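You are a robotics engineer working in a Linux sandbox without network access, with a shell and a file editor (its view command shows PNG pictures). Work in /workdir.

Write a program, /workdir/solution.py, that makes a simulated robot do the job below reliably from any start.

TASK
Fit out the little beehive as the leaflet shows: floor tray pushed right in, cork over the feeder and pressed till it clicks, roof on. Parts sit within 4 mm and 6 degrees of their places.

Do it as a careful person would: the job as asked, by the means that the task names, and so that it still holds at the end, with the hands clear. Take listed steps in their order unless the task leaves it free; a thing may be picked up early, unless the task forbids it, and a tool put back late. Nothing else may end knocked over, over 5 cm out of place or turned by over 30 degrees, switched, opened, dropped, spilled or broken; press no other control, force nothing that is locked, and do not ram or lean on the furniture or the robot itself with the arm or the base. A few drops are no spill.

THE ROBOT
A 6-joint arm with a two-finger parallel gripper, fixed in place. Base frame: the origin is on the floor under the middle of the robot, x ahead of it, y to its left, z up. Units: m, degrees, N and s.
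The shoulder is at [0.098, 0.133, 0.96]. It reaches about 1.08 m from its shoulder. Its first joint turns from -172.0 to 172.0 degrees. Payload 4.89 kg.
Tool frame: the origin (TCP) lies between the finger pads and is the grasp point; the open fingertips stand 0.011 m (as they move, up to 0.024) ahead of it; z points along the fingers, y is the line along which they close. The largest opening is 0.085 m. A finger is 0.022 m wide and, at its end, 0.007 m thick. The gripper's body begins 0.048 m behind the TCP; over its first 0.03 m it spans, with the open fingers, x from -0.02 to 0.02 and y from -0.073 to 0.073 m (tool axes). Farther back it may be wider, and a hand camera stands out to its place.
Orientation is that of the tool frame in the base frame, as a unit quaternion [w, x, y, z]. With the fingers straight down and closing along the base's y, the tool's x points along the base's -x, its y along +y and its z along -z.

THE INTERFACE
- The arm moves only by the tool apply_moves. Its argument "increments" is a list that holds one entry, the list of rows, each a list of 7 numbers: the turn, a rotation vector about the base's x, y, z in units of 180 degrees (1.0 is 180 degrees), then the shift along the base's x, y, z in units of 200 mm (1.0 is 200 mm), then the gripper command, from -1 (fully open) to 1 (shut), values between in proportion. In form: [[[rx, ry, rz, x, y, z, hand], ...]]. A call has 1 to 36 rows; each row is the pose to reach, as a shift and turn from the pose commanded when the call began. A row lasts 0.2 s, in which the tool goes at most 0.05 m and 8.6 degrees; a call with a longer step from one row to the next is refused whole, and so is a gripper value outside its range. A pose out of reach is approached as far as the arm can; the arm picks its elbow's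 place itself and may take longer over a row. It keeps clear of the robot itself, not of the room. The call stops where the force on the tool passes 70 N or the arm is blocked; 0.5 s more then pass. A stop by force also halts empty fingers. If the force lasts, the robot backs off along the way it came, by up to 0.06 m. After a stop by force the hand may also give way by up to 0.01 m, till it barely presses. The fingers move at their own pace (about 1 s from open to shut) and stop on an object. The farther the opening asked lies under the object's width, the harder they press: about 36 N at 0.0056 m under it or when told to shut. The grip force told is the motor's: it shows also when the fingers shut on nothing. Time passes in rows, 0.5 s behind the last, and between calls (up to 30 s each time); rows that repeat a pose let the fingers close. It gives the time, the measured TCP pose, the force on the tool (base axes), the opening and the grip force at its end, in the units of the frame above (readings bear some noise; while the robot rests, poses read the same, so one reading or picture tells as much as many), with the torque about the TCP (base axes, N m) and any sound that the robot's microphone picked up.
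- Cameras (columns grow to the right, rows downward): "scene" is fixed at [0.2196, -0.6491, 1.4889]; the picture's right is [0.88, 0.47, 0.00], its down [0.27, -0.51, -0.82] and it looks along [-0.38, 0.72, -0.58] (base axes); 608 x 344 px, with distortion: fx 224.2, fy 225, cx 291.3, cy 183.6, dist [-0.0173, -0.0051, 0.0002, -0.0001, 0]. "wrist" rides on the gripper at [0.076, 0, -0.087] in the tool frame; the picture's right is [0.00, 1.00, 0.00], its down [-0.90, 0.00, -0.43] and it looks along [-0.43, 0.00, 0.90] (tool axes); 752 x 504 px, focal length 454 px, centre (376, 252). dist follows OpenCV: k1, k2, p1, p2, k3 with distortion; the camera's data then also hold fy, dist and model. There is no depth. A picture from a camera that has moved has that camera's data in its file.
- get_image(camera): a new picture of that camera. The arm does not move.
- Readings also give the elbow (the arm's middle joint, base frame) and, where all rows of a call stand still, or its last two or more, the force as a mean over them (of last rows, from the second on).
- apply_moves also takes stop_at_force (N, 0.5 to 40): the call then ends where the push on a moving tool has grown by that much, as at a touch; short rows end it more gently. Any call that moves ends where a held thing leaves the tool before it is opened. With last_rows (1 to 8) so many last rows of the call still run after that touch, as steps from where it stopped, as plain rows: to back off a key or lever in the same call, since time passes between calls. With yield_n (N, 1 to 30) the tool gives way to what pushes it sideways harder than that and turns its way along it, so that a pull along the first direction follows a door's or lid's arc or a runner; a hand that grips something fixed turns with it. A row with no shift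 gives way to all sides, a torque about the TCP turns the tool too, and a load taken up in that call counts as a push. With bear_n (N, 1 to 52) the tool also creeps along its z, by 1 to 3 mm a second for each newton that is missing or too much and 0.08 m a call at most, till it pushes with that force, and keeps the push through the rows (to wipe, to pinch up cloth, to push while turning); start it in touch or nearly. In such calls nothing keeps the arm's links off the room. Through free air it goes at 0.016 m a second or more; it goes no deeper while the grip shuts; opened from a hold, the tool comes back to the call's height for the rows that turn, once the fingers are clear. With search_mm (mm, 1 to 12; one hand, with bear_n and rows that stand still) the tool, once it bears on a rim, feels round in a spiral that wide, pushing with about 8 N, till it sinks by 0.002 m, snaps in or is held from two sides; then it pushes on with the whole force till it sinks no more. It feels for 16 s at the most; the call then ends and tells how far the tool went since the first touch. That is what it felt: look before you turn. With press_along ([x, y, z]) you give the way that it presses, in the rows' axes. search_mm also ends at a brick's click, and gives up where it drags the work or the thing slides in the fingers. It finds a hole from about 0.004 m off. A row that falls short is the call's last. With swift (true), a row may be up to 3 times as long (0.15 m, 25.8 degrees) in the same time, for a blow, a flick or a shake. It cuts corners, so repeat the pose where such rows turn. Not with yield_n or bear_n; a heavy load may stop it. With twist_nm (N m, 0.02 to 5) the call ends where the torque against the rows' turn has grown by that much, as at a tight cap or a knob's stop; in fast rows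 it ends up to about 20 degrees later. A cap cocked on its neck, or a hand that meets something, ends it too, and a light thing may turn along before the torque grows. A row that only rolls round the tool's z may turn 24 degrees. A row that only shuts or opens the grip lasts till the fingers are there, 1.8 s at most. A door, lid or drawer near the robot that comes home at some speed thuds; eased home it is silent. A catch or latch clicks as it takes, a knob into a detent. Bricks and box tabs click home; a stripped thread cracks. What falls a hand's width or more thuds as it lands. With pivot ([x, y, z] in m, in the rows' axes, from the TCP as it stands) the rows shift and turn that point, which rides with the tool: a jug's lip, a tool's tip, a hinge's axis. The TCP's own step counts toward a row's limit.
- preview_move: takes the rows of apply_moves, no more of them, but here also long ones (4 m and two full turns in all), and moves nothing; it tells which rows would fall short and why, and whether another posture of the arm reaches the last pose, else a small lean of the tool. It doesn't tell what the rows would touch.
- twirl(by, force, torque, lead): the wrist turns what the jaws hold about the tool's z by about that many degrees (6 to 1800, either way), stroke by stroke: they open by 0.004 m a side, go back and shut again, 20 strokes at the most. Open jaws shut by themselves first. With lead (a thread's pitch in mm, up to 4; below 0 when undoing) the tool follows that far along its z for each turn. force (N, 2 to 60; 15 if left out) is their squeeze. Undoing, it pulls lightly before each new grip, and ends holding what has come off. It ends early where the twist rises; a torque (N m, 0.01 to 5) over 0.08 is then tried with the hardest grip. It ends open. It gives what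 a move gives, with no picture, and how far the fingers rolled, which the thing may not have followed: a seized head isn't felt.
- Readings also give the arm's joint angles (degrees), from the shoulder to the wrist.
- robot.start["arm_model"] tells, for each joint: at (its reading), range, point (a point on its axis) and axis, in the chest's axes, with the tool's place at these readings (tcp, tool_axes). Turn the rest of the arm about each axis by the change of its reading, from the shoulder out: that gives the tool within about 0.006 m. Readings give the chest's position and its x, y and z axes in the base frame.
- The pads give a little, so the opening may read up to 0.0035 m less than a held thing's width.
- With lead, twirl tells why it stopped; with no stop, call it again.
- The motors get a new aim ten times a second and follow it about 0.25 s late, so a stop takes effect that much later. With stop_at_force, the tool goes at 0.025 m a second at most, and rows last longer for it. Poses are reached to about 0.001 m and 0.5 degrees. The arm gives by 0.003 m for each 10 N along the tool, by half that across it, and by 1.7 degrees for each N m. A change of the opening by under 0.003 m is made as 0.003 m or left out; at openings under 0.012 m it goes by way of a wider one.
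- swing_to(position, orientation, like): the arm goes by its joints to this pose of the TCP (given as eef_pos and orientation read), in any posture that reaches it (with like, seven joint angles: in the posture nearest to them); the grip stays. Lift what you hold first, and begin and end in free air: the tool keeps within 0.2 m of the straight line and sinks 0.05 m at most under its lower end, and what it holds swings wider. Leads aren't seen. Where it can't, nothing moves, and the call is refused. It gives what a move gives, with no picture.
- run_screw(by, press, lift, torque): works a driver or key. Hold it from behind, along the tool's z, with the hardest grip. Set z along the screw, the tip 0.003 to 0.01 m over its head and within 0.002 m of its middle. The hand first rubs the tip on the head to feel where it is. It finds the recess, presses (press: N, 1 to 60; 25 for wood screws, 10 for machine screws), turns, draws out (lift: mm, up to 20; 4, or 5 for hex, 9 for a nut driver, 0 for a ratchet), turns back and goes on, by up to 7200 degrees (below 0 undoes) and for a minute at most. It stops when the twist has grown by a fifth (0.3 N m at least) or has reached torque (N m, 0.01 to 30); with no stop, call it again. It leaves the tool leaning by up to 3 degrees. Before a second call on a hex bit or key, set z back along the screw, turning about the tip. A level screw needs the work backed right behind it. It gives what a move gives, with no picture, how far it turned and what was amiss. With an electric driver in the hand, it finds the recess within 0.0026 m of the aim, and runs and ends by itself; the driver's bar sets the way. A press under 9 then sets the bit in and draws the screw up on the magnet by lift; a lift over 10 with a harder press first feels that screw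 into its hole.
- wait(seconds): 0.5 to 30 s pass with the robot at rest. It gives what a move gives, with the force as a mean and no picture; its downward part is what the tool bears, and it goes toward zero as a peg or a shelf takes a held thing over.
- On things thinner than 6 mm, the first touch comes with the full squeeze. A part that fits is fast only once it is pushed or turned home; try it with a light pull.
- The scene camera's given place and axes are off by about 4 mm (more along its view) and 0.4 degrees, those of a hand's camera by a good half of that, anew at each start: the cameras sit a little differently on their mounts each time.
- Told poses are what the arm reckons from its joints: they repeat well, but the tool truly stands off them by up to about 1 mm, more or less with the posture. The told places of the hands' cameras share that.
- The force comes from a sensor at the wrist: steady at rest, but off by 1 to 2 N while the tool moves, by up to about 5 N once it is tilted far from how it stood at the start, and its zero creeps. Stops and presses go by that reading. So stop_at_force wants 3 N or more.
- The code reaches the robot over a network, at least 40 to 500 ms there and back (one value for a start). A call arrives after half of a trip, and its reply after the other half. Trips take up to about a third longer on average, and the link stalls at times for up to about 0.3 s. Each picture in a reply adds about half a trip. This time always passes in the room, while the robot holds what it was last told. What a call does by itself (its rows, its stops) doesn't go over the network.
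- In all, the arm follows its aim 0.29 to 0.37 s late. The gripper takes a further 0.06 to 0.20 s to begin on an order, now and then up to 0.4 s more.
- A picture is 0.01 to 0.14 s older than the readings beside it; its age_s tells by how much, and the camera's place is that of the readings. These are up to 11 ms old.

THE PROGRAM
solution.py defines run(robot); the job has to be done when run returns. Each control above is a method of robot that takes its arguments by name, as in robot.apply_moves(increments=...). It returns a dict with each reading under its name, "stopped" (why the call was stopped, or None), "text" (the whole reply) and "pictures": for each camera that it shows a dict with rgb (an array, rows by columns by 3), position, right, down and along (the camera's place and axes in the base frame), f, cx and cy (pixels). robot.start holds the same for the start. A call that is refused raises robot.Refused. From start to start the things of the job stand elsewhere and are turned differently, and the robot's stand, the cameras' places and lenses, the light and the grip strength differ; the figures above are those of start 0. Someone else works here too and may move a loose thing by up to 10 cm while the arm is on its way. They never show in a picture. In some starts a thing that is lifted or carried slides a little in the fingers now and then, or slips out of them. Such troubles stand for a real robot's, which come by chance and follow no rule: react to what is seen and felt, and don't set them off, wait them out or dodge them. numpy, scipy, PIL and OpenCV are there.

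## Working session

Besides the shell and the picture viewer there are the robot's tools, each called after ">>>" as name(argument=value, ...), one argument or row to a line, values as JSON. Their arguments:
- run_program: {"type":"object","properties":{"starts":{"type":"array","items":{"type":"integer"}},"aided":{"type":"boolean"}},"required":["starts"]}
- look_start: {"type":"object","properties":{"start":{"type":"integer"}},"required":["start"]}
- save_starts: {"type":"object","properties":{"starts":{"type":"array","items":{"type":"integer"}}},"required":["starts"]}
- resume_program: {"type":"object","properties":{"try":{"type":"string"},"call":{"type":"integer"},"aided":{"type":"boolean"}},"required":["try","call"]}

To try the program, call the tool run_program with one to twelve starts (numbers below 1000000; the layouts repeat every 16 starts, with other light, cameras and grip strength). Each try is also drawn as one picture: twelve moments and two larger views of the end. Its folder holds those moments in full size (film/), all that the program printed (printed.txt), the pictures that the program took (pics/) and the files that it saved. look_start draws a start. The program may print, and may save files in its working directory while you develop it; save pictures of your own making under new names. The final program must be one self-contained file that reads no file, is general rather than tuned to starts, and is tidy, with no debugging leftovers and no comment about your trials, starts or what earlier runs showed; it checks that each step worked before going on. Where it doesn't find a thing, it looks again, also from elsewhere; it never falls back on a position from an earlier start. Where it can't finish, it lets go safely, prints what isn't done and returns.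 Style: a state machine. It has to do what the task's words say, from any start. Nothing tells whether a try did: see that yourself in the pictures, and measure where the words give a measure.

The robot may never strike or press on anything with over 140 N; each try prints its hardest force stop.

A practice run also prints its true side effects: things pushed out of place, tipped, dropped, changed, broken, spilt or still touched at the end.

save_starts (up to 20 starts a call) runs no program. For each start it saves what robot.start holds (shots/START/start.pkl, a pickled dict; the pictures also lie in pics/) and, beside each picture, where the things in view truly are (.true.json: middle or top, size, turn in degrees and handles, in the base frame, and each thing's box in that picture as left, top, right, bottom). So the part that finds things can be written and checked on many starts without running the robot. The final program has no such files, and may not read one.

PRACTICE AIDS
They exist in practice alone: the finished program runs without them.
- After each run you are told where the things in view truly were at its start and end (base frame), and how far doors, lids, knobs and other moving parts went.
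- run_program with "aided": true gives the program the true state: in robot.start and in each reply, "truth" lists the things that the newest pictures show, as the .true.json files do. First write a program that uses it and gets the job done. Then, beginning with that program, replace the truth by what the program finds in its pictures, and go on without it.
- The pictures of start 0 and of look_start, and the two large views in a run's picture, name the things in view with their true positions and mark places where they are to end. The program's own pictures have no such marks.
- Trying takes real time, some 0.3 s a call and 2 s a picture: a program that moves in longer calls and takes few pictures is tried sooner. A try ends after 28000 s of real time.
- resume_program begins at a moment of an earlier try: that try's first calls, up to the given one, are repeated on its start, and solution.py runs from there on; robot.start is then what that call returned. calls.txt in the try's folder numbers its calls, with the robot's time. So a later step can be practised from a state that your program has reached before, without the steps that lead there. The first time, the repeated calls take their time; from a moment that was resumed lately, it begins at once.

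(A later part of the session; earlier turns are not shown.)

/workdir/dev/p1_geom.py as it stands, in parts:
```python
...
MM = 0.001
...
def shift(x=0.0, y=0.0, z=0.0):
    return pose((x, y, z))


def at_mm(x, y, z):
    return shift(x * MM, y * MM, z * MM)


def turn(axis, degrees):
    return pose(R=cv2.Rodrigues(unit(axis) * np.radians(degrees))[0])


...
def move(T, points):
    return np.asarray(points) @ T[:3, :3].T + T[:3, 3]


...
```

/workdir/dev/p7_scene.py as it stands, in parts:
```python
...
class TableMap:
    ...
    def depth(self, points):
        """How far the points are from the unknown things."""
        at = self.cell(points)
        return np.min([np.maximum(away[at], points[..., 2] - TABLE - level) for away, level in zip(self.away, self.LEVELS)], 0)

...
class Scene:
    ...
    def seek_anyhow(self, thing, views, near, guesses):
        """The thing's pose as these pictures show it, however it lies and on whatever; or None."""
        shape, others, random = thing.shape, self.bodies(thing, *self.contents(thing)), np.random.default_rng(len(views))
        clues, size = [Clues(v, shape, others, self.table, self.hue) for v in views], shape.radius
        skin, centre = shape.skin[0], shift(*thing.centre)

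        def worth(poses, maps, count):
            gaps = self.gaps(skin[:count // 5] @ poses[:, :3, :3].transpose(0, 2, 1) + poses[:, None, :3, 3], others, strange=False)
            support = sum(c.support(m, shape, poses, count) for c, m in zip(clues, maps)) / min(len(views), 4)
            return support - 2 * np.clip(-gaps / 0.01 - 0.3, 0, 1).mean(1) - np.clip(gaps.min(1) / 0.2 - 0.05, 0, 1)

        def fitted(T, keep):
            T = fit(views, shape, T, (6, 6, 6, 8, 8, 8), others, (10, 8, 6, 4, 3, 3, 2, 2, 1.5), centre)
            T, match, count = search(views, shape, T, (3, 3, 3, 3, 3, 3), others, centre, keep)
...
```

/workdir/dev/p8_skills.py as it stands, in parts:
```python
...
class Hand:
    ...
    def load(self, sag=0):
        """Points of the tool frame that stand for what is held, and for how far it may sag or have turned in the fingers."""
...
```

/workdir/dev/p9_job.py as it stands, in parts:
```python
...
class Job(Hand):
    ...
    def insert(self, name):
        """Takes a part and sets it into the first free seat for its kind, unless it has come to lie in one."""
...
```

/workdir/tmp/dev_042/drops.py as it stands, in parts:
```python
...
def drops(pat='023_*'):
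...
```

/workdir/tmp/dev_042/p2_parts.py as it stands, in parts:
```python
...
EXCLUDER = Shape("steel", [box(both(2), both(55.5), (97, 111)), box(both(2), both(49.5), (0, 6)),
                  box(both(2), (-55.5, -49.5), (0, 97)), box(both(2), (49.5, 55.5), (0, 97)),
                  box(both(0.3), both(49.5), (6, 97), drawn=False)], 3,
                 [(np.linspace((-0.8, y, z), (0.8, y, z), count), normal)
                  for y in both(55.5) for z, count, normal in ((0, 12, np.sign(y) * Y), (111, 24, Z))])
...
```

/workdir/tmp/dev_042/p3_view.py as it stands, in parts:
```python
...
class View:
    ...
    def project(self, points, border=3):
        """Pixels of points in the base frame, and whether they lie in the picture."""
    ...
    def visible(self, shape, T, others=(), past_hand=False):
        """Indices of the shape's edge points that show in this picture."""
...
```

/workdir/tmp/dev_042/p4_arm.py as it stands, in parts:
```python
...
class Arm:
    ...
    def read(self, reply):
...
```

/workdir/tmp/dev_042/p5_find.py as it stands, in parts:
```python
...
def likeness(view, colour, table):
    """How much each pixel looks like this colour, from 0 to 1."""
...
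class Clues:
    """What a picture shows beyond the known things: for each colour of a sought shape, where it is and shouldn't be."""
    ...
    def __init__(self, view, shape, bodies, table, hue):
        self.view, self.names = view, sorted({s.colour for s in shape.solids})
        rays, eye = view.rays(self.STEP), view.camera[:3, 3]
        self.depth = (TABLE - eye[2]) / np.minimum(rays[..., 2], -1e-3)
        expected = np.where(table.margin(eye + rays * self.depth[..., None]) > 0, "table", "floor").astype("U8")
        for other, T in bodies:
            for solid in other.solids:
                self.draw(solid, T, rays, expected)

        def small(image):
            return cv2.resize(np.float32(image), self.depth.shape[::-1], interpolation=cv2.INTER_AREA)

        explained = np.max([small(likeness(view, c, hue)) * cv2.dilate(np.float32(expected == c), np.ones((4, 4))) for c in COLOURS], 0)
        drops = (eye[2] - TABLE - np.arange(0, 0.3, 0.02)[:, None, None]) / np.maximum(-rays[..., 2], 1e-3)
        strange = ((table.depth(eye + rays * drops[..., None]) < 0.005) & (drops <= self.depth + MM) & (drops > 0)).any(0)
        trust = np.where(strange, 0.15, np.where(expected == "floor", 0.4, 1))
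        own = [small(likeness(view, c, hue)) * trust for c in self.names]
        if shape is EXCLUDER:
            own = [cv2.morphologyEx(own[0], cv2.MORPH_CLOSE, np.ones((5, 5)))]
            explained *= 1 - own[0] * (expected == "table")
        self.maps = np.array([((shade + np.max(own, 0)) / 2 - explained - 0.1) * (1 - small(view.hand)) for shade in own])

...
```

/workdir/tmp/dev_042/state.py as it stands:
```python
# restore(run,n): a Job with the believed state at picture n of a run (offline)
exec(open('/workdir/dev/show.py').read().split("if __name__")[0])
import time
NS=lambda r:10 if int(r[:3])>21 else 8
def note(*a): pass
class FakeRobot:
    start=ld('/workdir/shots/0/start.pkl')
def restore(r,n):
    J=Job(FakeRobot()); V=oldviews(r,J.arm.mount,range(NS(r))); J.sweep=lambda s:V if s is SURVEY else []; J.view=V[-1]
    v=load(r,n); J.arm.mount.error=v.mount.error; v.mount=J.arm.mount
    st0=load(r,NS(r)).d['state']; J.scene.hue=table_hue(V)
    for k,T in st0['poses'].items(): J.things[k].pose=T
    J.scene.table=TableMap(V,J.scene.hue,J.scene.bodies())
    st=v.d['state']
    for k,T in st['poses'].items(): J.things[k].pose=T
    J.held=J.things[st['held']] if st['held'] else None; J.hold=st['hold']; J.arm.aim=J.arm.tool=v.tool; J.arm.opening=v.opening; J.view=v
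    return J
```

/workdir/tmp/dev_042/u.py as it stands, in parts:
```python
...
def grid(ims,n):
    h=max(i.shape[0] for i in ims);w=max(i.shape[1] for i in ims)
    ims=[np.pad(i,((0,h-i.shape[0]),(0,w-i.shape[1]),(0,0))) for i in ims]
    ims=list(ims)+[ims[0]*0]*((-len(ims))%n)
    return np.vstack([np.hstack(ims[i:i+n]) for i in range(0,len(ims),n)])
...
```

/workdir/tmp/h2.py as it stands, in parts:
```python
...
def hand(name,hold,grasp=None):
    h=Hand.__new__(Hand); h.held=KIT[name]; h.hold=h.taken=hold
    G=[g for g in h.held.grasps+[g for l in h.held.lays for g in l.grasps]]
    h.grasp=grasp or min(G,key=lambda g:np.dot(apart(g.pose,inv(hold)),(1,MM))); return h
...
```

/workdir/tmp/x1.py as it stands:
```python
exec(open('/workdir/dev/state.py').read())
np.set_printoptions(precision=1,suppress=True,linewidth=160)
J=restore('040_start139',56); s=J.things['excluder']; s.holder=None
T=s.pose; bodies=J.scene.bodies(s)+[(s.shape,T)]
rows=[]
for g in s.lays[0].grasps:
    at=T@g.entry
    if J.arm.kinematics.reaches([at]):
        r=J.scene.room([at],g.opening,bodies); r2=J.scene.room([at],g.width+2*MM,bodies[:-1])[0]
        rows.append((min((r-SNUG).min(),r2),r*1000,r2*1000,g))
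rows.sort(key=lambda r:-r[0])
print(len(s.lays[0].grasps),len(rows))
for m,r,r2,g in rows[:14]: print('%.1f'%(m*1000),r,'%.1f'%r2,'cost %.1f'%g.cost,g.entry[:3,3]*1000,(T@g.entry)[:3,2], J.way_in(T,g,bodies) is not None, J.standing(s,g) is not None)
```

```bash
cd /workdir && cat dev/p3_view.py; cat dev/drops.py
```

```text
# ---------------------------------------------------------------- pictures and edge fitting

class Mount:
    """How the hand camera truly sits, as a correction to its told place, and how firmly that is known."""

    def __init__(self):
        self.error = np.zeros(6)
        self.firmness = np.diag(1 / spread((3, 3, 3, 0.25, 0.25, 0.25)) ** 2)


class View:
    """A picture of the hand camera."""

    def __init__(self, picture, tool, opening, mount):
        self.rgb, self.tool, self.opening, self.mount = picture["rgb"], tool, opening, mount
        axes = np.array([picture["right"], picture["down"], picture["along"]], float).T
        u, _, vt = np.linalg.svd(axes)
        self.told = pose(picture["position"], u @ vt)
        self.f = np.array([picture["f"], picture.get("fy", picture["f"])])
        self.centre = np.array([picture["cx"], picture["cy"]]) - 0.5
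        self.dist = np.array(picture.get("dist", np.zeros(5)), float)
        self.size = np.array(self.rgb.shape[1::-1])
        self.smooth = cv2.GaussianBlur(np.sqrt(self.rgb.astype(np.float32) + 8) * 16, (0, 0), 0.7)
        self.hand, self.tints = self._hand_mask(), None

    @property
    def camera(self):
        return self.told @ twist(self.mount.error)

    def slopes(self):
        """The blurred picture's gradients: rows, columns, colours, (right, down)."""
        return np.stack(np.gradient(cv2.GaussianBlur(self.smooth, (0, 0), 2.0), axis=(1, 0)), -1)

    def seen_from(self, tool):
        """The same camera with the tool at another pose, to tell what would be in sight from there."""
        view = copy.copy(self)
        view.told, view.tool = tool @ inv(self.tool) @ self.told, tool
        return view

    def _hand_mask(self):
        mask = np.zeros(self.rgb.shape[:2], np.uint8)
        for corners in finger_outlines(self.opening):
            uv = self.project(move(self.tool, corners))[0]
            cv2.fillConvexPoly(mask, cv2.convexHull(uv.astype(np.int32)), 1)
        return cv2.dilate(mask, np.ones((9, 9), np.uint8)) > 0

    def project(self, points, border=3):
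        """Pixels of points in the base frame, and whether they lie in the picture."""
        q = move(inv(self.camera), points)
        xy = q[..., :2] / np.maximum(q[..., 2:], 0.005)
        ahead = q[..., 2] > 0.02
        if self.dist.any():
            k1, k2, p1, p2, k3 = self.dist
            x, y = xy[..., 0], xy[..., 1]
            r = np.minimum(x * x + y * y, 2.0)
            xy = xy * (1 + r * (k1 + r * (k2 + r * k3)))[..., None] + np.stack(
                [2 * p1 * x * y + p2 * (r + 2 * x * x), p1 * (r + 2 * y * y) + 2 * p2 * x * y], -1)
        uv = xy * self.f + self.centre
        return uv, ahead & (uv > border).all(-1) & (uv < self.size - 1 - border).all(-1)

    def pixels(self, points):
        """Rows and columns of points, and whether the camera can see them past the fingers."""
        uv, inside = self.project(points)
        col = np.clip(uv[..., 0] + 0.5, 0, self.size[0] - 1).astype(int)
        row = np.clip(uv[..., 1] + 0.5, 0, self.size[1] - 1).astype(int)
        return row, col, inside & ~self.hand[row, col]

    def rays(self, step):
        """Directions, in the base frame, through the middles of squares of so many pixels; of depth one."""
        uv = np.stack(np.meshgrid(*(np.arange(n // step) * step + (step - 1) / 2 for n in self.size)), -1)
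        K = np.array([[self.f[0], 0, self.centre[0]], [0, self.f[1], self.centre[1]], [0, 0, 1]])
        xy = cv2.undistortPoints(uv.reshape(-1, 1, 2), K, self.dist).reshape(uv.shape)
        return np.insert(xy, 2, 1, axis=2) @ self.camera[:3, :3].T

    def unhidden(self, points, things):
        clear = np.ones(len(points), bool)
        for shape, T in things:
            back = inv(T)
            clear &= ~shape.hides(move(back, points), move(back, self.camera[:3, 3]))
        return clear

    def visible(self, shape, T, others=(), past_hand=False):
        """Indices of the shape's edge points that show in this picture."""
        sight = move(inv(T), self.camera[:3, 3]) - shape.points
        distance = np.linalg.norm(sight, axis=1)
        sight /= distance[:, None]
        a, b = np.sum(sight * shape.left, 1), np.sum(sight * shape.right, 1)
        narrower = np.minimum(a * shape.widths[:, 0], b * shape.widths[:, 1]) * self.f[0] / distance
        points = move(T, shape.points)
        seen = self.project(points)[1] if past_hand else self.pixels(points)[2]
        seen &= (a * b < 0) | shape.sharp & (np.minimum(a, b) > 0.05) & (narrower > 2.5)
        k = np.flatnonzero(seen & (np.abs(np.sum(sight * shape.tangents, 1)) < 0.999))
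        lifted = move(T, shape.points[k] + 0.2 * MM * (shape.left[k] + shape.right[k]))
        return k[self.unhidden(lifted, [(shape, T), *others])]

    def edge_hits(self, shape, T, k, reach):
        """For edge points: their pixels, normals, the offsets to the likeliest picture edge, and the trust in it.

        An edge is trusted as far as one of its sides is plain.
        """
        uv = self.project(move(T, shape.points[k]))[0]
        along = self.project(move(T, shape.points[k] + 0.2 * MM * shape.tangents[k]))[0] - uv
        along /= np.linalg.norm(along, axis=1, keepdims=True) + 1e-9
        normal = np.stack([-along[:, 1], along[:, 0]], 1)
        steps = np.arange(-np.ceil(reach) - 6, np.ceil(reach) + 6.1, 0.5)
        spots = uv[:, None] + steps[None, :, None] * normal[:, None]
        profile = 0
        for side in (-2, -1, 0, 1, 2):
            at = (spots + side * along[:, None]).astype(np.float32)
            profile = profile + cv2.remap(self.smooth, at[..., 0], at[..., 1], cv2.INTER_LINEAR) / 5
        slope = np.linalg.norm(profile[:, 2:] - profile[:, :-2], axis=2)
        before, peak, after = slope[:, 10:-12], slope[:, 11:-11], slope[:, 12:-10]
        offsets = steps[12:-12] + 0.25 * (before - after) / np.minimum(before - 2 * peak + after, -1e-6)
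        busy = cv2.blur(slope, (7, 1))
        plain = 1 / (1 + (np.minimum(busy[:, 3:-19], busy[:, 19:-3]) / 7) ** 2)
        is_peak = (peak >= before) & (peak > after) & (peak > 3.5)
        merit = np.where(is_peak, np.sqrt(np.minimum(peak, 40)) * plain * np.exp(-(offsets / reach) ** 2), 0)
        best = np.arange(len(k)), merit.argmax(1)
        return uv, normal, offsets[best], (merit[best] > 0.5) * plain[best]

    def equations(self, shape, T, k, reach):
        """Weighted least-squares rows that draw the edges onto the picture's: by the thing's twist, by the mount's."""
        _, normal, offset, trust = self.edge_hits(shape, T, k, reach)
        p = shape.points[k]
        to_camera = inv(self.camera) @ T
        q = move(to_camera, p)
        n = normal * self.f / q[:, 2:]
        pull = np.c_[n, -np.sum(n * q[:, :2], 1) / q[:, 2]]
        local = pull @ to_camera[:3, :3]
        weight = np.sqrt(trust / (1 + (offset / (0.25 * reach)) ** 2))
        by_thing = np.c_[local, np.cross(p, local)] * weight[:, None]
        by_mount = -np.c_[pull, np.cross(q, pull)] * weight[:, None]
        return by_thing, by_mount, offset * weight


ON_TABLE = (50, 50, 0.02, 0.01, 0.01, 30)
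FREE = (20, 20, 20, 20, 20, 20)


def spread(sigmas):
    """A pose's uncertainty, from mm and degrees to m and radians."""
    return np.array(sigmas, float) * np.r_[[MM] * 3, [np.pi / 180] * 3]


def fit(views, shape, T, sigmas=ON_TABLE, others=(), reaches=(6, 4, 3, 2, 2, 1.5, 1.5), pivot=np.eye(4), prior=None):
    """Draws the pose T onto the pictures' edges; sigmas tell how far it may stray from the prior, in the pivot's axes."""
    carry = np.kron(np.eye(2), pivot[:3, :3])
    carry[:3, 3:] = np.cross(pivot[:3, 3], np.eye(3)).T @ pivot[:3, :3]
    prior = T if prior is None else prior
    stiff = np.diag(1 / spread(sigmas) ** 2)
    for i, reach in enumerate(reaches):
        if i % 3 == 0:
            seen = [(v, k) for v in views for k in [v.visible(shape, T, others)] if len(k)]
        off = inv(prior @ pivot) @ T @ pivot
        H, g = stiff.copy(), -stiff @ np.r_[off[:3, 3], rotvec(off)]
        for view, k in seen:
            J, _, r = view.equations(shape, T, k, reach)
            J = J @ carry
            H += J.T @ J
            g += J.T @ r
        T = T @ pivot @ twist(np.linalg.solve(H, g)) @ inv(pivot)
    return twist(np.r_[T[:3, 3], rotvec(T)])


def edge_match(views, shape, T, others=(), among=None):
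    """The share of the shape's visible edge points, or of some among them, that lie on a picture edge, and their number."""
    good = total = 0
    for view in views:
        k = view.visible(shape, T, others)
        k = k if among is None else k[among[k]]
        if len(k):
            _, _, offset, trust = view.edge_hits(shape, T, k, 2.0)
            good += np.sum(trust * np.exp(-(offset / 1.1) ** 2))
            total += len(k)
    return good / max(total, 1), total


def own_edges(views, shape, T, rival, others):
    """How well the pictures show those edges that the shape has at the pose T and lacks at a rival pose."""
    own = KDTree(move(rival, shape.points)).query(move(T, shape.points))[0] > 6 * MM
    match, count = edge_match(views, shape, T, others, own)
    return match * count / (count + 20)


def search(views, shape, T, sigmas, others=(), pivot=np.eye(4), keep=5):
    """Fits from the pose T and from the likeliest poses round it; gives the best fit's pose, match and edge count."""
    count = 2500 if keep else 1
    draws = np.random.default_rng(0).normal(size=(count, 6)) * np.linspace(0.15, 1, count)[:, None] ** 0.5
    steps = np.tile(np.eye(4), (len(draws), 1, 1))
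    steps[:, :3, 3], turns = np.split(draws * spread(sigmas), 2, axis=1)
    steps[:, :3, :3] = Rotation.from_rotvec(turns).as_matrix()
    poses, scores = T @ pivot @ steps @ inv(pivot), np.zeros(len(draws))
    for view in views:
        k = view.visible(shape, T, others)
        if len(k):
            k = k[::1 + len(k) // 200]
            normals = view.edge_hits(shape, T, k, 1)[1]
            row, col, seen = view.pixels(shape.points[k] @ poses[:, :3, :3].transpose(0, 2, 1) + poses[:, None, :3, 3])
            across = np.linalg.norm(np.sum(view.slopes[row, col] * normals[:, None], -1), axis=-1)
            scores += np.sum(np.sqrt(np.minimum(across, 12)) * seen, 1)
    starts, corners = [T], shape.cage[::1 + len(shape.cage) // 12]
    for start in poses[np.argsort(-scores)[:60]]:
        if len(starts) <= keep and all(np.abs(move(start, corners) - move(s, corners)).max() > 2.5 * MM for s in starts):
            starts.append(start)
    fits = [fit(views, shape, start, sigmas, others, (8, 5, 4, 3, 2, 2, 1.5, 1.5), pivot, T) for start in starts]
    found = [(F, *edge_match(views, shape, F, others)) for F in fits]
    return max(found, key=lambda f: f[1] * f[2] ** 0.3 * (1.03 if f is found[0] else 1))


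def calibrate(mount, views, things):
    """Fits the camera's mount to the open finger pads and to things (shape, pose) on the table; gives their poses."""
    pads, things = pad_shape(views[0].opening), [(shape, levelled(T)) for shape, T in things]
    stiff, prior = np.tile(1 / spread(ON_TABLE) ** 2, 1 + len(things)), mount.error
    for reach in (4, 3, 3, 2, 2, 1.5, 1.5, 1.5):
        H, g = np.diag(stiff), np.zeros(len(stiff))
        H[:6, :6], g[:6] = mount.firmness, mount.firmness @ (prior - mount.error)
        for view in views:
            for i, (shape, T) in enumerate(things):
                k = view.visible(shape, T, things[:i] + things[i + 1:])
                if len(k):
                    by_thing, by_mount, r = view.equations(shape, T, k, reach)
                    J, at = np.c_[by_mount, by_thing], np.r_[0:6, 6 + 6 * i:12 + 6 * i]
                    H[np.ix_(at, at)] += J.T @ J
                    g[at] += J.T @ r
            _, J, r = view.equations(pads, view.tool, view.visible(pads, view.tool, past_hand=True), reach + 1)
            H[:6, :6] += J.T @ J / len(views)
            g[:6] += J.T @ r / len(views)
        step = np.linalg.solve(H, g).reshape(-1, 6)
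        mount.error = mount.error + step[0]
        things = [(shape, T @ twist(s)) for (shape, T), s in zip(things, step[1:])]
    mount.firmness = np.linalg.inv(np.linalg.inv(H)[:6, :6])
    return [T for _, T in things]


def line_up(mount, views):
    """A first guess of the mount: the shift that puts the finger pads' edges on the strongest edges in the pictures."""
    view, pads = views[0], pad_shape(views[0].opening)
    mean = cv2.GaussianBlur(np.mean([v.smooth.mean(-1) for v in views], 0), (0, 0), 1.5)
    slopes = np.stack(np.gradient(mean)[::-1], -1)
    k = view.visible(pads, view.tool, past_hand=True)
    normals, points = view.edge_hits(pads, view.tool, k, 1)[1], move(view.tool, pads.points[k])
    shifts, scores = np.array(list(itertools.product(np.arange(-6, 6.1, 0.5) * MM, repeat=3))), []
    for some in np.array_split(shifts, 25):
        uv = view.project(points - (some @ view.camera[:3, :3].T)[:, None])[0]
        col, row = np.clip(uv + 0.5, 0, view.size - 1).astype(int).transpose(2, 0, 1)
        scores.extend(np.sqrt(np.abs(np.sum(slopes[row, col] * normals, -1))).sum(1))
    mount.error = mount.error + np.r_[shifts[np.argmax(scores)], 0, 0, 0]
exec(open('/workdir/dev/state.py').read())
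import re
def drops(pat='023_*'):
    D=[]
    for r in sorted(glob.glob('/workdir/runs/'+pat)):
        r=r.split('/')[-1]
        for l in open(f'/workdir/runs/{r}/log.txt'):
            m=re.search(r'DROP (\S+) (\d+) (\d+)',l)
            if m and int(m[3])>int(m[2]): D.append((r,m[1].replace('_',' '),int(m[2]),int(m[3])))
    return D
```

```bash
cd /workdir; grep -l "excluder slipped\|DROP excluder" runs/*/log.txt | tr '\n' ' '; echo; cat dev/dbg.py; cat dev/stats.py | head -40; ls tmp/*.py | tr '\n' ' '
```

```text
runs/020_start3/log.txt runs/023_start35/log.txt runs/035_start0/log.txt runs/035_start1/log.txt runs/035_start2/log.txt runs/035_start3/log.txt runs/035_start4/log.txt runs/035_start5/log.txt runs/035_start6/log.txt runs/035_start7/log.txt runs/039_start133/log.txt runs/040_start139/log.txt runs/047_start0/log.txt runs/047_start1/log.txt runs/047_start10/log.txt runs/047_start11/log.txt runs/047_start12/log.txt runs/047_start13/log.txt runs/047_start15/log.txt runs/047_start2/log.txt runs/047_start3/log.txt runs/047_start4/log.txt runs/047_start7/log.txt runs/047_start9/log.txt 

import pickle, time
np.set_printoptions(precision=3,suppress=True,linewidth=200)
_n=[0]; _A=[None]; _calls=[0]; LOUD=[True]; _log=open('log.txt','w')
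def _fmt(a):
    if isinstance(a,Thing): return a.name
    if isinstance(a,np.ndarray) and a.shape==(4,4):
        return '[%s|%s]'%(' '.join('%.1f'%x for x in a[:3,3]*1000),' '.join('%.1f'%x for x in np.degrees(rotvec(a))))
    if isinstance(a,(float,np.floating)): return '%.4g'%a
    return str(a)
def note(*a):
    if a[0]=='refit': a=(a[0],a[1],inv(a[1].pose)@a[2])+a[3:]
    if a[0]=='hold': a=a[:2]+a[3:]
    print('#%d v%d t%.0f'%(_calls[0],_n[0]-1,_A[0].reply.get('time',0) if _A[0] else 0),*map(_fmt,a),file=_log,flush=True)
def _picture(self):
    o=self.robot.get_image(camera="wrist"); P=o['pictures']['wrist']; _calls[0]+=1
    J=globals().get('_J')
    st=None if J is None else dict(poses={n:t.pose for n,t in J.things.items()},held=J.held and J.held.name,hold=J.hold)
    pickle.dump(dict(pic={k:v for k,v in P.items()},truth=o.get('truth'),p=self.tool[:3,3],R=self.tool[:3,:3],opening=self.opening,q=self.reply['joint angles'],mount=self.mount.error.copy(),state=st),open(f'v_{_n[0]:03d}.pkl','wb'))
    v=View(P,self.tool,self.opening,self.mount); v.n=_n[0]; v.truth=o.get('truth'); _n[0]+=1
    return v
Arm.picture=_picture
_read=Arm.read
def _rd(self,reply):
    _A[0]=self; r=_read(self,reply); _calls[0]+=1
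    extra={k:v for k,v in reply.items() if k not in('time','eef_pos','orientation','force','moment','opening','gripper_force','joint angles','elbow','chest position','chest axes','stopped','text','pictures','truth','arm_model') and v is not None}
    extra={k:v for k,v in extra.items() if not k.startswith(('mean','joints allow','stopped'))}
    st=reply.get('stopped') or ''
    if extra or (st and 'changed by as much' not in st): note('   reply',st[:150],np.array(reply['force']),extra or '')
    print(_calls[0]-1,reply.get('text'),file=_txt,flush=True)
    return r
_txt=open('replies.txt','w')
Arm.read=_rd

_init=Job.__init__
def _ji(self,robot):
    global _J
    _init(self,robot); _J=self
Job.__init__=_ji
# stats.py PREFIX.. : lowered / sits statistics per part
import sys,glob,re,collections,numpy as np
np.set_printoptions(precision=1,suppress=True,linewidth=200)
L=collections.defaultdict(list); S=collections.defaultdict(list)
for R in sorted(r for a in sys.argv[1:] for r in glob.glob(f'/workdir/runs/{a}*')):
    for l in open(R+'/log.txt'):
        m=re.search(r' (lowered|sits) (.*?)(?: \d)?(?: True)? \[(.*?)\]',l)
        if m and 'False' not in l: (L if m[1]=='lowered' else S)[m[2]].append([float(x) for x in m[3].replace('|',' ').split()])
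for k in L:
    a=np.array(L[k]); s=np.array(S[k])
    print(k,len(a),'\n  lowered z',np.sort(a[:,2]) if len(a)<70 else np.percentile(a[:,2],(0,5,25,50,75,85,90,93,96,98,100)))
    print('  sits mean',np.median(s,0),'p2',np.percentile(s,2,0),'p98',np.percentile(s,98,0))
tmp/a1.py tmp/b1.py tmp/b2.py tmp/b3.py tmp/c.py tmp/c1.py tmp/c2.py tmp/c3.py tmp/c4.py tmp/c5.py tmp/col.py tmp/d1.py tmp/d2.py tmp/dv.py tmp/e.py tmp/e1.py tmp/e2.py tmp/e3.py tmp/e4.py tmp/e5.py tmp/f1.py tmp/f2.py tmp/f5.py tmp/f6.py tmp/f7.py tmp/fe.py tmp/g.py tmp/g1.py tmp/g2.py tmp/g3.py tmp/g4.py tmp/g5.py tmp/h1.py tmp/h2.py tmp/h3.py tmp/h4.py tmp/k1.py tmp/k2.py tmp/l.py tmp/m.py tmp/m1.py tmp/m2.py tmp/opt.py tmp/p.py tmp/p1.py tmp/p3_old.py tmp/p7_old.py tmp/r1.py tmp/r2.py tmp/r3.py tmp/r4.py tmp/r5.py tmp/r58.py tmp/rep.py tmp/s1.py tmp/s2.py tmp/s3.py tmp/s4.py tmp/sc.py tmp/sc2.py tmp/sc3.py tmp/sc4.py tmp/t1.py tmp/t2.py tmp/t3.py tmp/t4.py tmp/t5.py tmp/tidy_042.py tmp/x1.py tmp/z.py 
```

```bash
cd /workdir && sed -n 1,400p dev/p1_geom.py | grep -n "^def \|^class \|    def \|^import\|^from" ; sed -n '/^class Shape/,$p' dev/p1_geom.py
```

```text
7:import collections
8:import copy
9:import functools
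10:import itertools
12:import cv2
13:import numpy as np
14:from scipy.sparse.csgraph import dijkstra
15:from scipy.spatial import ConvexHull, KDTree
16:from scipy.spatial.transform import Rotation
23:class Trouble(Exception):
29:def unit(v):
33:def pose(p=(0, 0, 0), R=None):
41:def shift(x=0.0, y=0.0, z=0.0):
45:def at_mm(x, y, z):
49:def turn(axis, degrees):
53:def planar(x, y, yaw, z=TABLE):
58:def planars(places):
66:def twist(v):
71:def jitters(random, count, metres, radians):
80:def inv(T):
84:def move(T, points):
88:def rotvec(R):
92:def resting(shape, T):
97:def yaw_of(T):
101:def levelled(T):
106:def tilt_of(T):
110:def wrap(degrees):
114:def apart(A, B):
120:def blend(A, B, t):
127:class Solid:
130:    def __init__(self, corners, drawn=True):
134:    def edge_points(self, spacing):
149:def box(xs, ys, zs, drawn=True):
153:def prism(outline, axis, ends, drawn=True):
157:def painted(colour, *solids):
163:def circle(x, y, radius, n=20):
168:def both(half):
172:class Bulk:
175:    def __init__(self, solids):
184:    def depth(self, points):
189:    def hides(self, points, eye):
200:class Shape(Bulk):
203:    def __init__(self, colour, solids, spacing=5.0, marks=()):
216:    def skin(self):
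228:    def _cage(self):
class Shape(Bulk):
    """A thing's bulk, with points along its outer edges and along marks (lines and their normals) drawn on it."""

    def __init__(self, colour, solids, spacing=5.0, marks=()):
        super().__init__(painted(colour, *solids))
        rows = np.vstack([s.edge_points(spacing) for s in solids if s.drawn])
        p, m, n = rows[:, :3], rows[:, 6:9], rows[:, 9:12]
        rows = rows[(self.depth(p + MM * (0.3 * m - 0.2 * n)) > 0) & (self.depth(p + MM * (0.3 * n - 0.2 * m)) > 0)]
        for line, normal in marks:
            line = np.array(line) * MM
            rows = np.vstack([rows] + [np.r_[(a + b) / 2, unit(b - a), normal, normal, 1, 1] for a, b in zip(line, line[1:])])
        self.points, self.tangents, self.left, self.right, self.widths = np.split(rows, (3, 6, 9, 12), axis=1)
        self.sharp = (np.sum(self.left * self.right, 1) < 0.88) | np.all(self.left == self.right, 1)
        self.cage = self._cage()

    def skin(self):
        """Points strewn evenly over the surface, their normals and their colours."""
        random, hulls = np.random.default_rng(0), [ConvexHull(s.corners) for s in self.solids]
        triangles = np.vstack([hull.points[hull.simplices] for hull in hulls])
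        normals = np.vstack([hull.equations[:, :3] for hull in hulls])
        colours = np.repeat([s.colour for s in self.solids], [len(hull.simplices) for hull in hulls])
        areas = np.linalg.norm(np.cross(triangles[:, 1] - triangles[:, 0], triangles[:, 2] - triangles[:, 0]), axis=1)
        k = random.choice(len(areas), 1500, p=areas / areas.sum())
        points = np.einsum("ni,nij->nj", random.dirichlet((1, 1, 1), len(k)), triangles[k])
        outer = self.depth(points + 0.5 * MM * normals[k]) > 0
        return points[outer], normals[k][outer], colours[k][outer]

    def _cage(self):
        """Points that stand for the shape in tests of room: along its outer edges and over its underside."""
        xs, ys = (np.linspace(a, b, 2 + int((b - a) / 0.02)) for a, b in zip(self.low[:2], self.high[:2]))
        under = np.array([(x, y, self.low[2]) for x in xs for y in ys])
        edges = Solid(self.corners / MM).edge_points(16)[:, :3]
        return np.vstack([p[self.depth(p) < 0.5 * MM] for p in (edges, under)] + [self.corners[ConvexHull(self.corners).vertices]])
```

```bash
cd /workdir && cat > tmp/x1.py <<'E'
exec(open('/workdir/dev/drops.py').read())
def cases():
    C=[]
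    for R in sorted(glob.glob('/workdir/runs/0[2-9]*/log.txt')):
        r=R.split('/')[-2]
        if int(r[:3])<23: continue
        for l in open(R):
            m=re.match(r'#\d+ v(\d+) .*TROUBLE the excluder slipped',l)
            if m: C.append((r,int(m[1])+1))
    return C
def setup(r,n):
    J=restore(r,n); V=[]
    for i in range(n,n+4):
        v=load(r,i); v.mount=J.arm.mount; V.append(v)
    tr=[t for v in V for t in (v.truth or []) if 'exclu' in t['name']]
    ex=J.things['excluder']; ex.holder=None
    return J,V,ex,(tr[-1] if tr else None)
if __name__=='__main__':
  for r,n in cases():
    try: J,V,ex,tr=setup(r,n)
    except Exception as e: print(r,n,'ERR',e); continue
    if tr is None: print(r,n,'no truth'); continue
    t=time.time(); T=J.scene.seek_anyhow(ex,V,ex.middle,[])
    c=np.array(tr['centre'])
    print(r,n,tr['centre'],tr['yaw'],tr.get('tilt'),'fall off',np.round((c-ex.middle)*1000),'->',None if T is None else (np.round((move(T,EXCLUDER.middle)-c)*1000),round(abs(T[2,0]),2)),'%.0fs'%(time.time()-t),flush=True)
E
timeout 560 python3 tmp/x1.py
```

```text
035_start0 21 [0.657, 0.332, 0.768] 159.0 90 fall off [ -24.   28. -174.] -> None 12s
035_start1 18 [0.678, 0.273, 0.903] -41.0 42 fall off [-34. -38. -39.] -> None 9s
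035_start2 21 [0.639, 0.388, 0.742] -123.0 90 fall off [-21.   4. -53.] -> (array([ 1., -1., -0.]), np.float64(1.0)) 9s
035_start3 18 [0.799, 0.235, 0.742] 39.0 90 fall off [-22.  35. -52.] -> (array([ 1., -0., -0.]), np.float64(1.0)) 9s
035_start4 21 [0.425, 0.104, 0.744] -65.0 90 fall off [-52. -26. -51.] -> (array([0., 1., 1.]), np.float64(1.0)) 9s
035_start5 18 [0.889, 0.274, 0.742] -137.0 90 fall off [ 38.  14. -52.] -> (array([ 1., -0.,  1.]), np.float64(1.0)) 9s
035_start6 21 [0.764, 0.334, 0.742] -44.0 90 fall off [  29.   75. -200.] -> (array([0., 1., 2.]), np.float64(1.0)) 9s
035_start7 21 [0.453, 0.261, 0.742] 58.0 90 fall off [ -50.  -75. -200.] -> (array([ 1., -0.,  3.]), np.float64(1.0)) 9s
039_start133 40 [0.756, 0.127, 0.888] -68.0 90 fall off [ 23. -32. -46.] -> (array([0., 0., 1.]), np.float64(1.0)) 10s
040_start139 48 [0.795, -0.025, 0.777] 47.0 51 fall off [ 22. -88. -68.] -> (array([-1.,  1., -1.]), np.float64(0.78)) 10s
047_start0 41 [0.696, -0.025, 0.742] -119.0 90 fall off [-104.  -94. -159.] -> (array([-0.,  2.,  2.]), np.float64(1.0)) 9s
047_start1 38 [0.85, 0.113, 0.781] -135.0 79 fall off [  -8.   56. -120.] -> (array([ 1.,  1., -0.]), np.float64(0.98)) 9s
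047_start10 47 [0.722, 0.199, 0.902] -28.0 45 fall off [ 21.  39. -37.] -> (array([-0.,  0., -0.]), np.float64(0.0)) 11s
047_start11 52 [0.823, -0.042, 0.777] 47.0 70 fall off [  3. -54. -69.] -> (array([-0., -0., -0.]), np.float64(0.94)) 10s
047_start12 47 [0.757, 0.202, 0.812] -36.0 39 fall off [ 10.   2. -89.] -> None 10s
047_start13 36 [0.772, 0.255, 0.742] -113.0 90 fall off [ 97.  11. -77.] -> (array([ 1., -1.,  1.]), np.float64(1.0)) 11s
047_start15 41 [0.847, -0.105, 0.821] -42.0 20 fall off [-14.  12.  -2.] -> None 11s
047_start2 36 [0.335, -0.394, 0.055] -35.0 180 fall off [-366. -475. -780.] -> None 12s
047_start3 33 [0.794, -0.05, 0.822] -46.0 16 fall off [-11.  11. -79.] -> None 11s
047_start4 41 [0.772, -0.041, 0.817] 46.0 37 fall off [-113.  -29.  -54.] -> (array([ 0.,  2., -1.]), np.float64(0.6)) 12s
047_start7 44 [0.866, 0.217, 0.767] 46.0 107 fall off [ 157.   -7. -172.] -> (array([1., 0., 2.]), np.float64(0.94)) 10s
047_start9 44 [0.924, -0.077, 0.776] 49.0 90 fall off [ 46. -47. -59.] -> (array([-2., -1.,  0.]), np.float64(0.77)) 11s
```

```bash
cd /workdir && python3 -c "import cv2;print(cv2.__version__, hasattr(cv2,'createLineSegmentDetector'))" && cp -r dev tmp/dev_047 && cat > tmp/x2.py <<'E'
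exec(open('/workdir/tmp/x1.py').read().split("if __name__")[0])
class Outlines(Clues):
    """For the see-through excluder: the straight lines in a picture that no known thing accounts for, by their direction."""

    WAYS = 8
    RIM = np.array([move(at_mm(0, 0, 55.5) @ turn(X, a), np.array([(0, y, 54.5), (0, y + 1, 54.5)]) * MM)
                    for y in np.arange(-50, 51, 10) for a in (0, 90, 180, 270)])

    def __init__(self, clues, bodies):
        view = self.view = clues.view
        self.depth = clues.depth
        known = np.vstack([self.marks(*(move(T, shape.points[k] + ahead * shape.tangents[k]) for ahead in (0, MM)))
                           for shape, T in bodies for k in [view.visible(shape, T, bodies)]])
        ends = np.vstack([cv2.createLineSegmentDetector().detect(np.uint8(view.smooth[..., i].clip(0, 255)))[0] for i in (0, 2)]).reshape(-1, 2, 2)
        drawn = np.zeros((self.WAYS, *self.depth.shape), np.float32)
        tree = KDTree(known)
        for a, b in ends[np.linalg.norm(ends[:, 1] - ends[:, 0], axis=1) > 18]:
            angle = np.arctan2(*(b - a)[::-1])
            uv = np.linspace(a, b, int(np.linalg.norm(b - a)))
            uv = uv[tree.query(np.c_[uv, np.tile(12 * np.array([np.cos(2 * angle), np.sin(2 * angle)]), (len(uv), 1))])[0] > 5]
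            col, row = np.clip(uv, 0, view.size - 2).astype(int).T
            for way in range(self.WAYS):
                share = np.cos(angle - way * np.pi / self.WAYS) ** 16
                drawn[way, row // 2, col // 2] = np.maximum(drawn[way, row // 2, col // 2], share * ~view.hand[row, col])
        self.maps = drawn

    def marks(self, a, b):
        uv = self.view.project(a)[0]
        angle = np.arctan2(*(self.view.project(b)[0] - uv).T[::-1])
        return np.c_[uv, 12 * np.cos(2 * angle), 12 * np.sin(2 * angle)]

    def blurred(self, blur):
        pixels = blur * self.view.f[0] / self.STEP / np.median(self.depth)
        near, wide = (np.minimum(2.5 * pixels * Clues.blurred(self, k * blur), 1) for k in (1, 3))
        return near - wide

    def support(self, maps, shape, poses, count):
        a, b = (self.RIM[:count // 4, i] @ poses[:, :3, :3].transpose(0, 2, 1) + poses[:, None, :3, 3] for i in (0, 1))
        along = self.view.project(b)[0] - self.view.project(a)[0]
        ways = np.round(np.arctan2(along[..., 1], along[..., 0]) * self.WAYS / np.pi).astype(int) % self.WAYS
        return np.mean(self.read(maps, a, ways), 1)
if __name__=='__main__':
    ims=[]
    for r,n in (('047_start3',33),('035_start0',21),('035_start1',18)):
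        J,V,ex,tr=setup(r,n); B=J.scene.bodies(ex)
        for v in V[:3]:
            o=Outlines(Clues(v,EXCLUDER,B,J.scene.table,J.scene.hue),B)
            im=v.rgb.copy()//2+40; m=cv2.resize(o.maps.max(0),tuple(v.size),interpolation=cv2.INTER_NEAREST)>0.3; im[m]=(255,0,255); ims.append(im)
    g=grid(ims,3); sv(cv2.resize(g,None,fx=0.75,fy=0.75,interpolation=cv2.INTER_AREA))
E
python3 tmp/x2.py
```

```text
4.12.0 True
```

View /workdir/tmp/o.png

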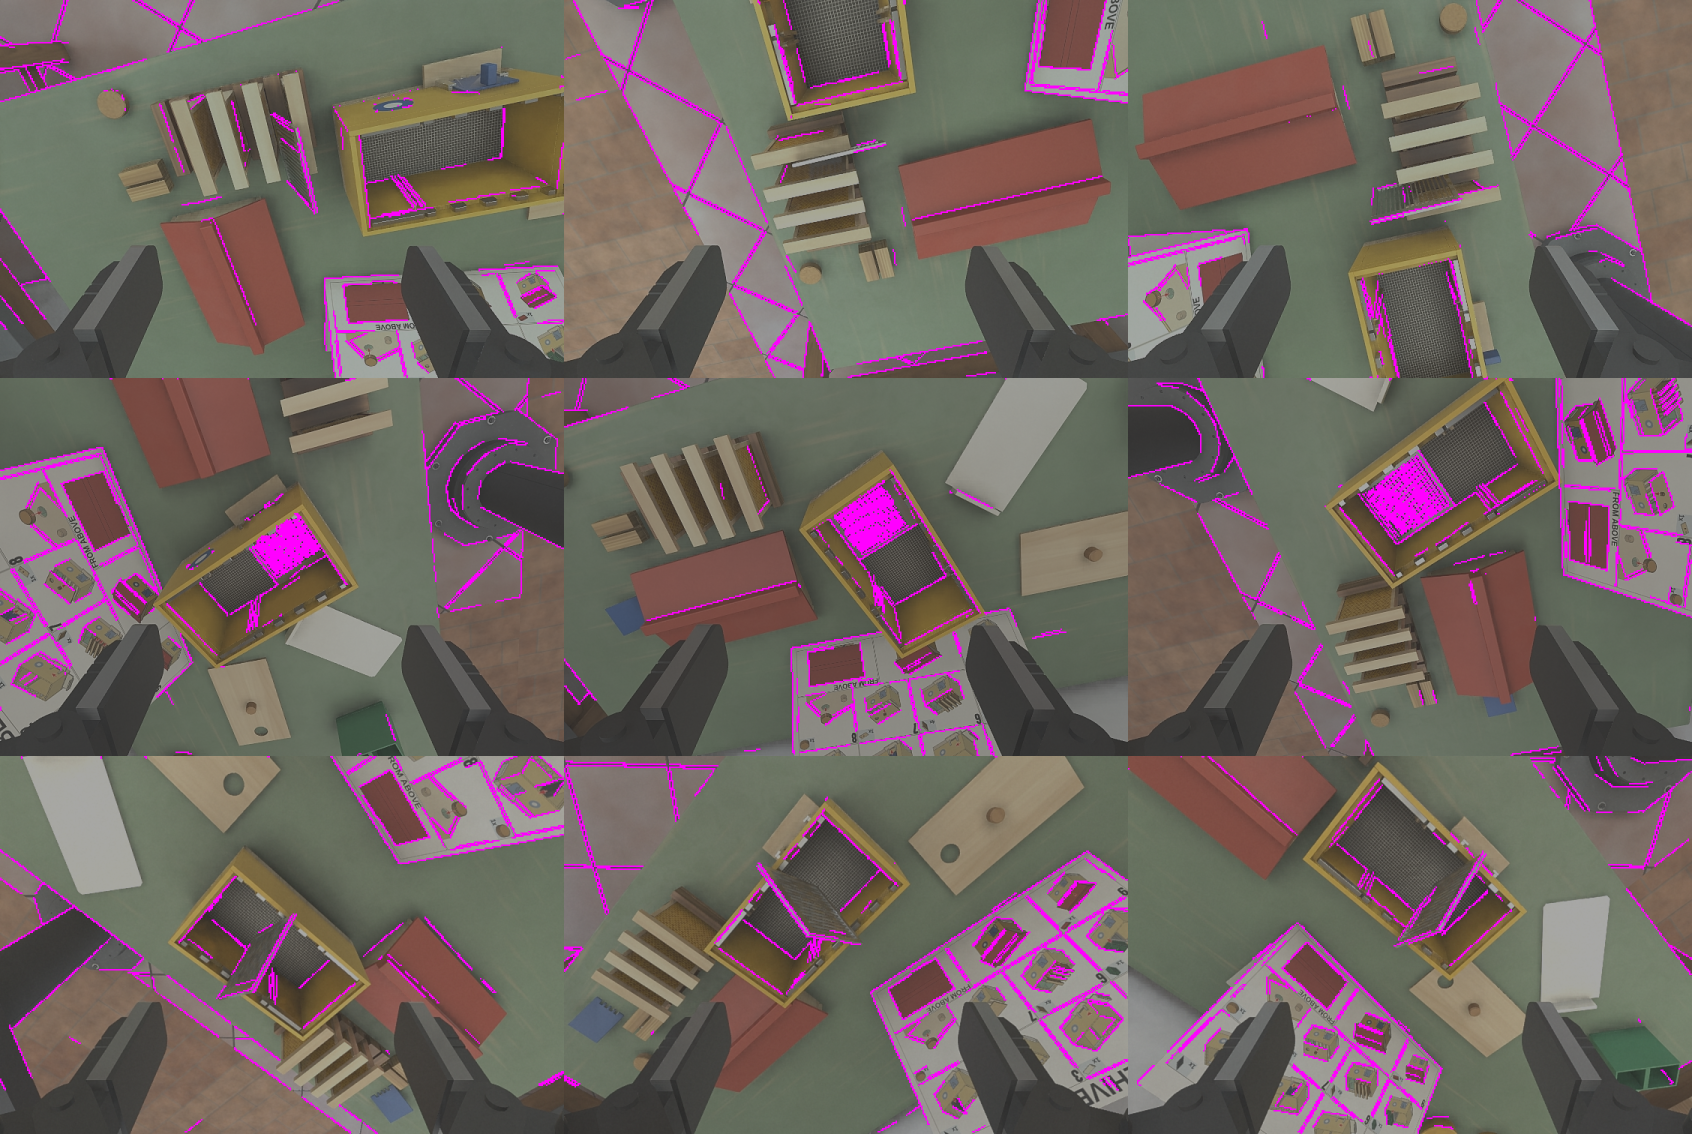

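```bash
cd /workdir && cat > tmp/e.py <<'E'
import sys; sys.path.insert(0,'dev'); from ed import *
sub('p5_find.py','''        trust = np.where(strange, 0.15, np.where(expected == "floor", 0.4, 1))
        own = [small(likeness(view, c, hue)) * trust for c in self.names]''','''        self.trust = np.where(strange, 0.15, np.where(expected == "floor", 0.4, 1))
        own = [small(likeness(view, c, hue)) * self.trust for c in self.names]''')
open('dev/p5_find.py','a').write('''

class Outlines(Clues):
    """For the see-through excluder: the straight lines in a picture that no known thing accounts for, by their direction."""

    WAYS = np.arange(8) * np.pi / 8
    RIM = np.array([move(at_mm(0, 0, 55.5) @ turn(X, a), np.array([(0, y, 54.5), (0, y + 1, 54.5)]) * MM)
                    for y in (0, -45, 45, -22, 22, -34, 34, -11, 11) for a in (0, 90, 180, 270)])

    def __init__(self, clues, bodies):
        view, self.view, self.depth = clues.view, clues.view, clues.depth
        self.maps = np.zeros((len(self.WAYS), *self.depth.shape), np.float32)
        edges = np.hstack([move(T, np.array([shape.points[k], shape.points[k] + MM * shape.tangents[k]]))
                           for shape, T in bodies for k in [view.visible(shape, T, bodies)]])
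        known = KDTree(self.marks(view.project(edges[0])[0], self.slopes(*edges)))
        lines = [cv2.createLineSegmentDetector().detect(np.uint8(np.minimum(view.smooth[..., i], 255)))[0] for i in (0, 2)]
        for a, b in np.reshape([line for found in lines if found is not None for line in found], (-1, 2, 2)):
            if (length := int(np.linalg.norm(b - a))) > 18:
                uv, slope = np.linspace(a, b, length), np.arctan2(*(b - a)[::-1])
                uv = uv[known.query(self.marks(uv, np.full(length, slope)))[0] > 5]
                col, row = np.int32(np.clip(uv / self.STEP, 0, np.array(self.depth.shape[::-1]) - 1)).T
                self.maps[:, row, col] = np.maximum(self.maps[:, row, col], np.cos(slope - self.WAYS[:, None]) ** 16)
        self.maps *= clues.trust

    @staticmethod
    def marks(uv, slopes):
        return np.c_[uv, 12 * np.cos(2 * slopes), 12 * np.sin(2 * slopes)]

    def slopes(self, a, b):
        """The directions in the picture from the points a to the points b."""
        along = self.view.project(b)[0] - self.view.project(a)[0]
        return np.arctan2(along[..., 1], along[..., 0])

    def blurred(self, blur):
        gain = 2.5 * blur * self.view.f[0] / self.STEP / np.median(self.depth)
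        return np.minimum(gain * super().blurred(blur), 1) - np.minimum(gain * super().blurred(3 * blur), 1) / 2

    def support(self, maps, shape, poses, count):
        a, b = (self.RIM[:count // 5, i] @ poses[:, :3, :3].transpose(0, 2, 1) + poses[:, None, :3, 3] for i in (0, 1))
        return GAIN * np.mean(self.read(maps, a, np.int32(np.round(self.slopes(a, b) / self.WAYS[1])) % len(self.WAYS)), 1)
GAIN=2
''')
sub('p7_scene.py','''        skin, centre = shape.skin[0], shift(*thing.centre)
''','''        clues += [Outlines(c, others) for c in clues if shape is EXCLUDER]
        skin, centre = shape.skin[0], shift(*thing.centre)
''')
E
python3 tmp/e.py; cat > tmp/x3.py <<'E'
exec(open('/workdir/tmp/x1.py').read().split("if __name__")[0])
def note(*a):
    if a[0]=='anyhow': print('   merit %.2f match %.2f n %d supp %.2f afloat %.0f'%(a[2],a[4],a[5],a[6],a[7]*1000),end=' ')
C=cases()
sel=sys.argv[1:]
for r,n in C:
    if sel and not any(r.endswith(s) for s in sel): continue
    J,V,ex,tr=setup(r,n)
    t=time.time(); T=J.scene.seek_anyhow(ex,V,ex.middle,[])
    c=np.array(tr['centre'])
    print(r,n,tr['centre'][2],tr.get('tilt'),'->',None if T is None else (np.round((move(T,EXCLUDER.middle)-c)*1000),float(round(abs(T[2,0]),2))),'%.0fs'%(time.time()-t),flush=True)
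E
timeout 560 python3 tmp/x3.py 035_start0 035_start1 047_start12 047_start15 047_start3 047_start2 047_start4 035_start2
```

```text
   merit 0.48 match 0.34 n 370 supp 0.35 afloat -2 035_start0 21 0.768 90 -> None 13s
   merit 0.48 match 0.45 n 408 supp 0.14 afloat -5 035_start1 18 0.903 42 -> None 14s
   merit 1.66 match 0.84 n 567 supp 1.77 afloat -1 035_start2 21 0.742 90 -> (array([ 1., -1., -0.]), 1.0) 13s
   merit 0.64 match 0.67 n 1021 supp -0.01 afloat -3 047_start12 47 0.812 39 -> (array([0., 1., 1.]), 0.32) 14s
   merit 0.41 match 0.38 n 832 supp 0.10 afloat -1 047_start15 41 0.821 20 -> None 16s
   merit 0.32 match 0.35 n 621 supp -0.02 afloat -4 047_start2 36 0.055 180 -> None 13s
   merit 0.35 match 0.37 n 662 supp 0.00 afloat -3 047_start3 33 0.822 16 -> None 16s
   merit 0.86 match 0.73 n 1092 supp 0.30 afloat -1 047_start4 41 0.817 37 -> (array([ 0.,  2., -1.]), 0.6) 15s
```

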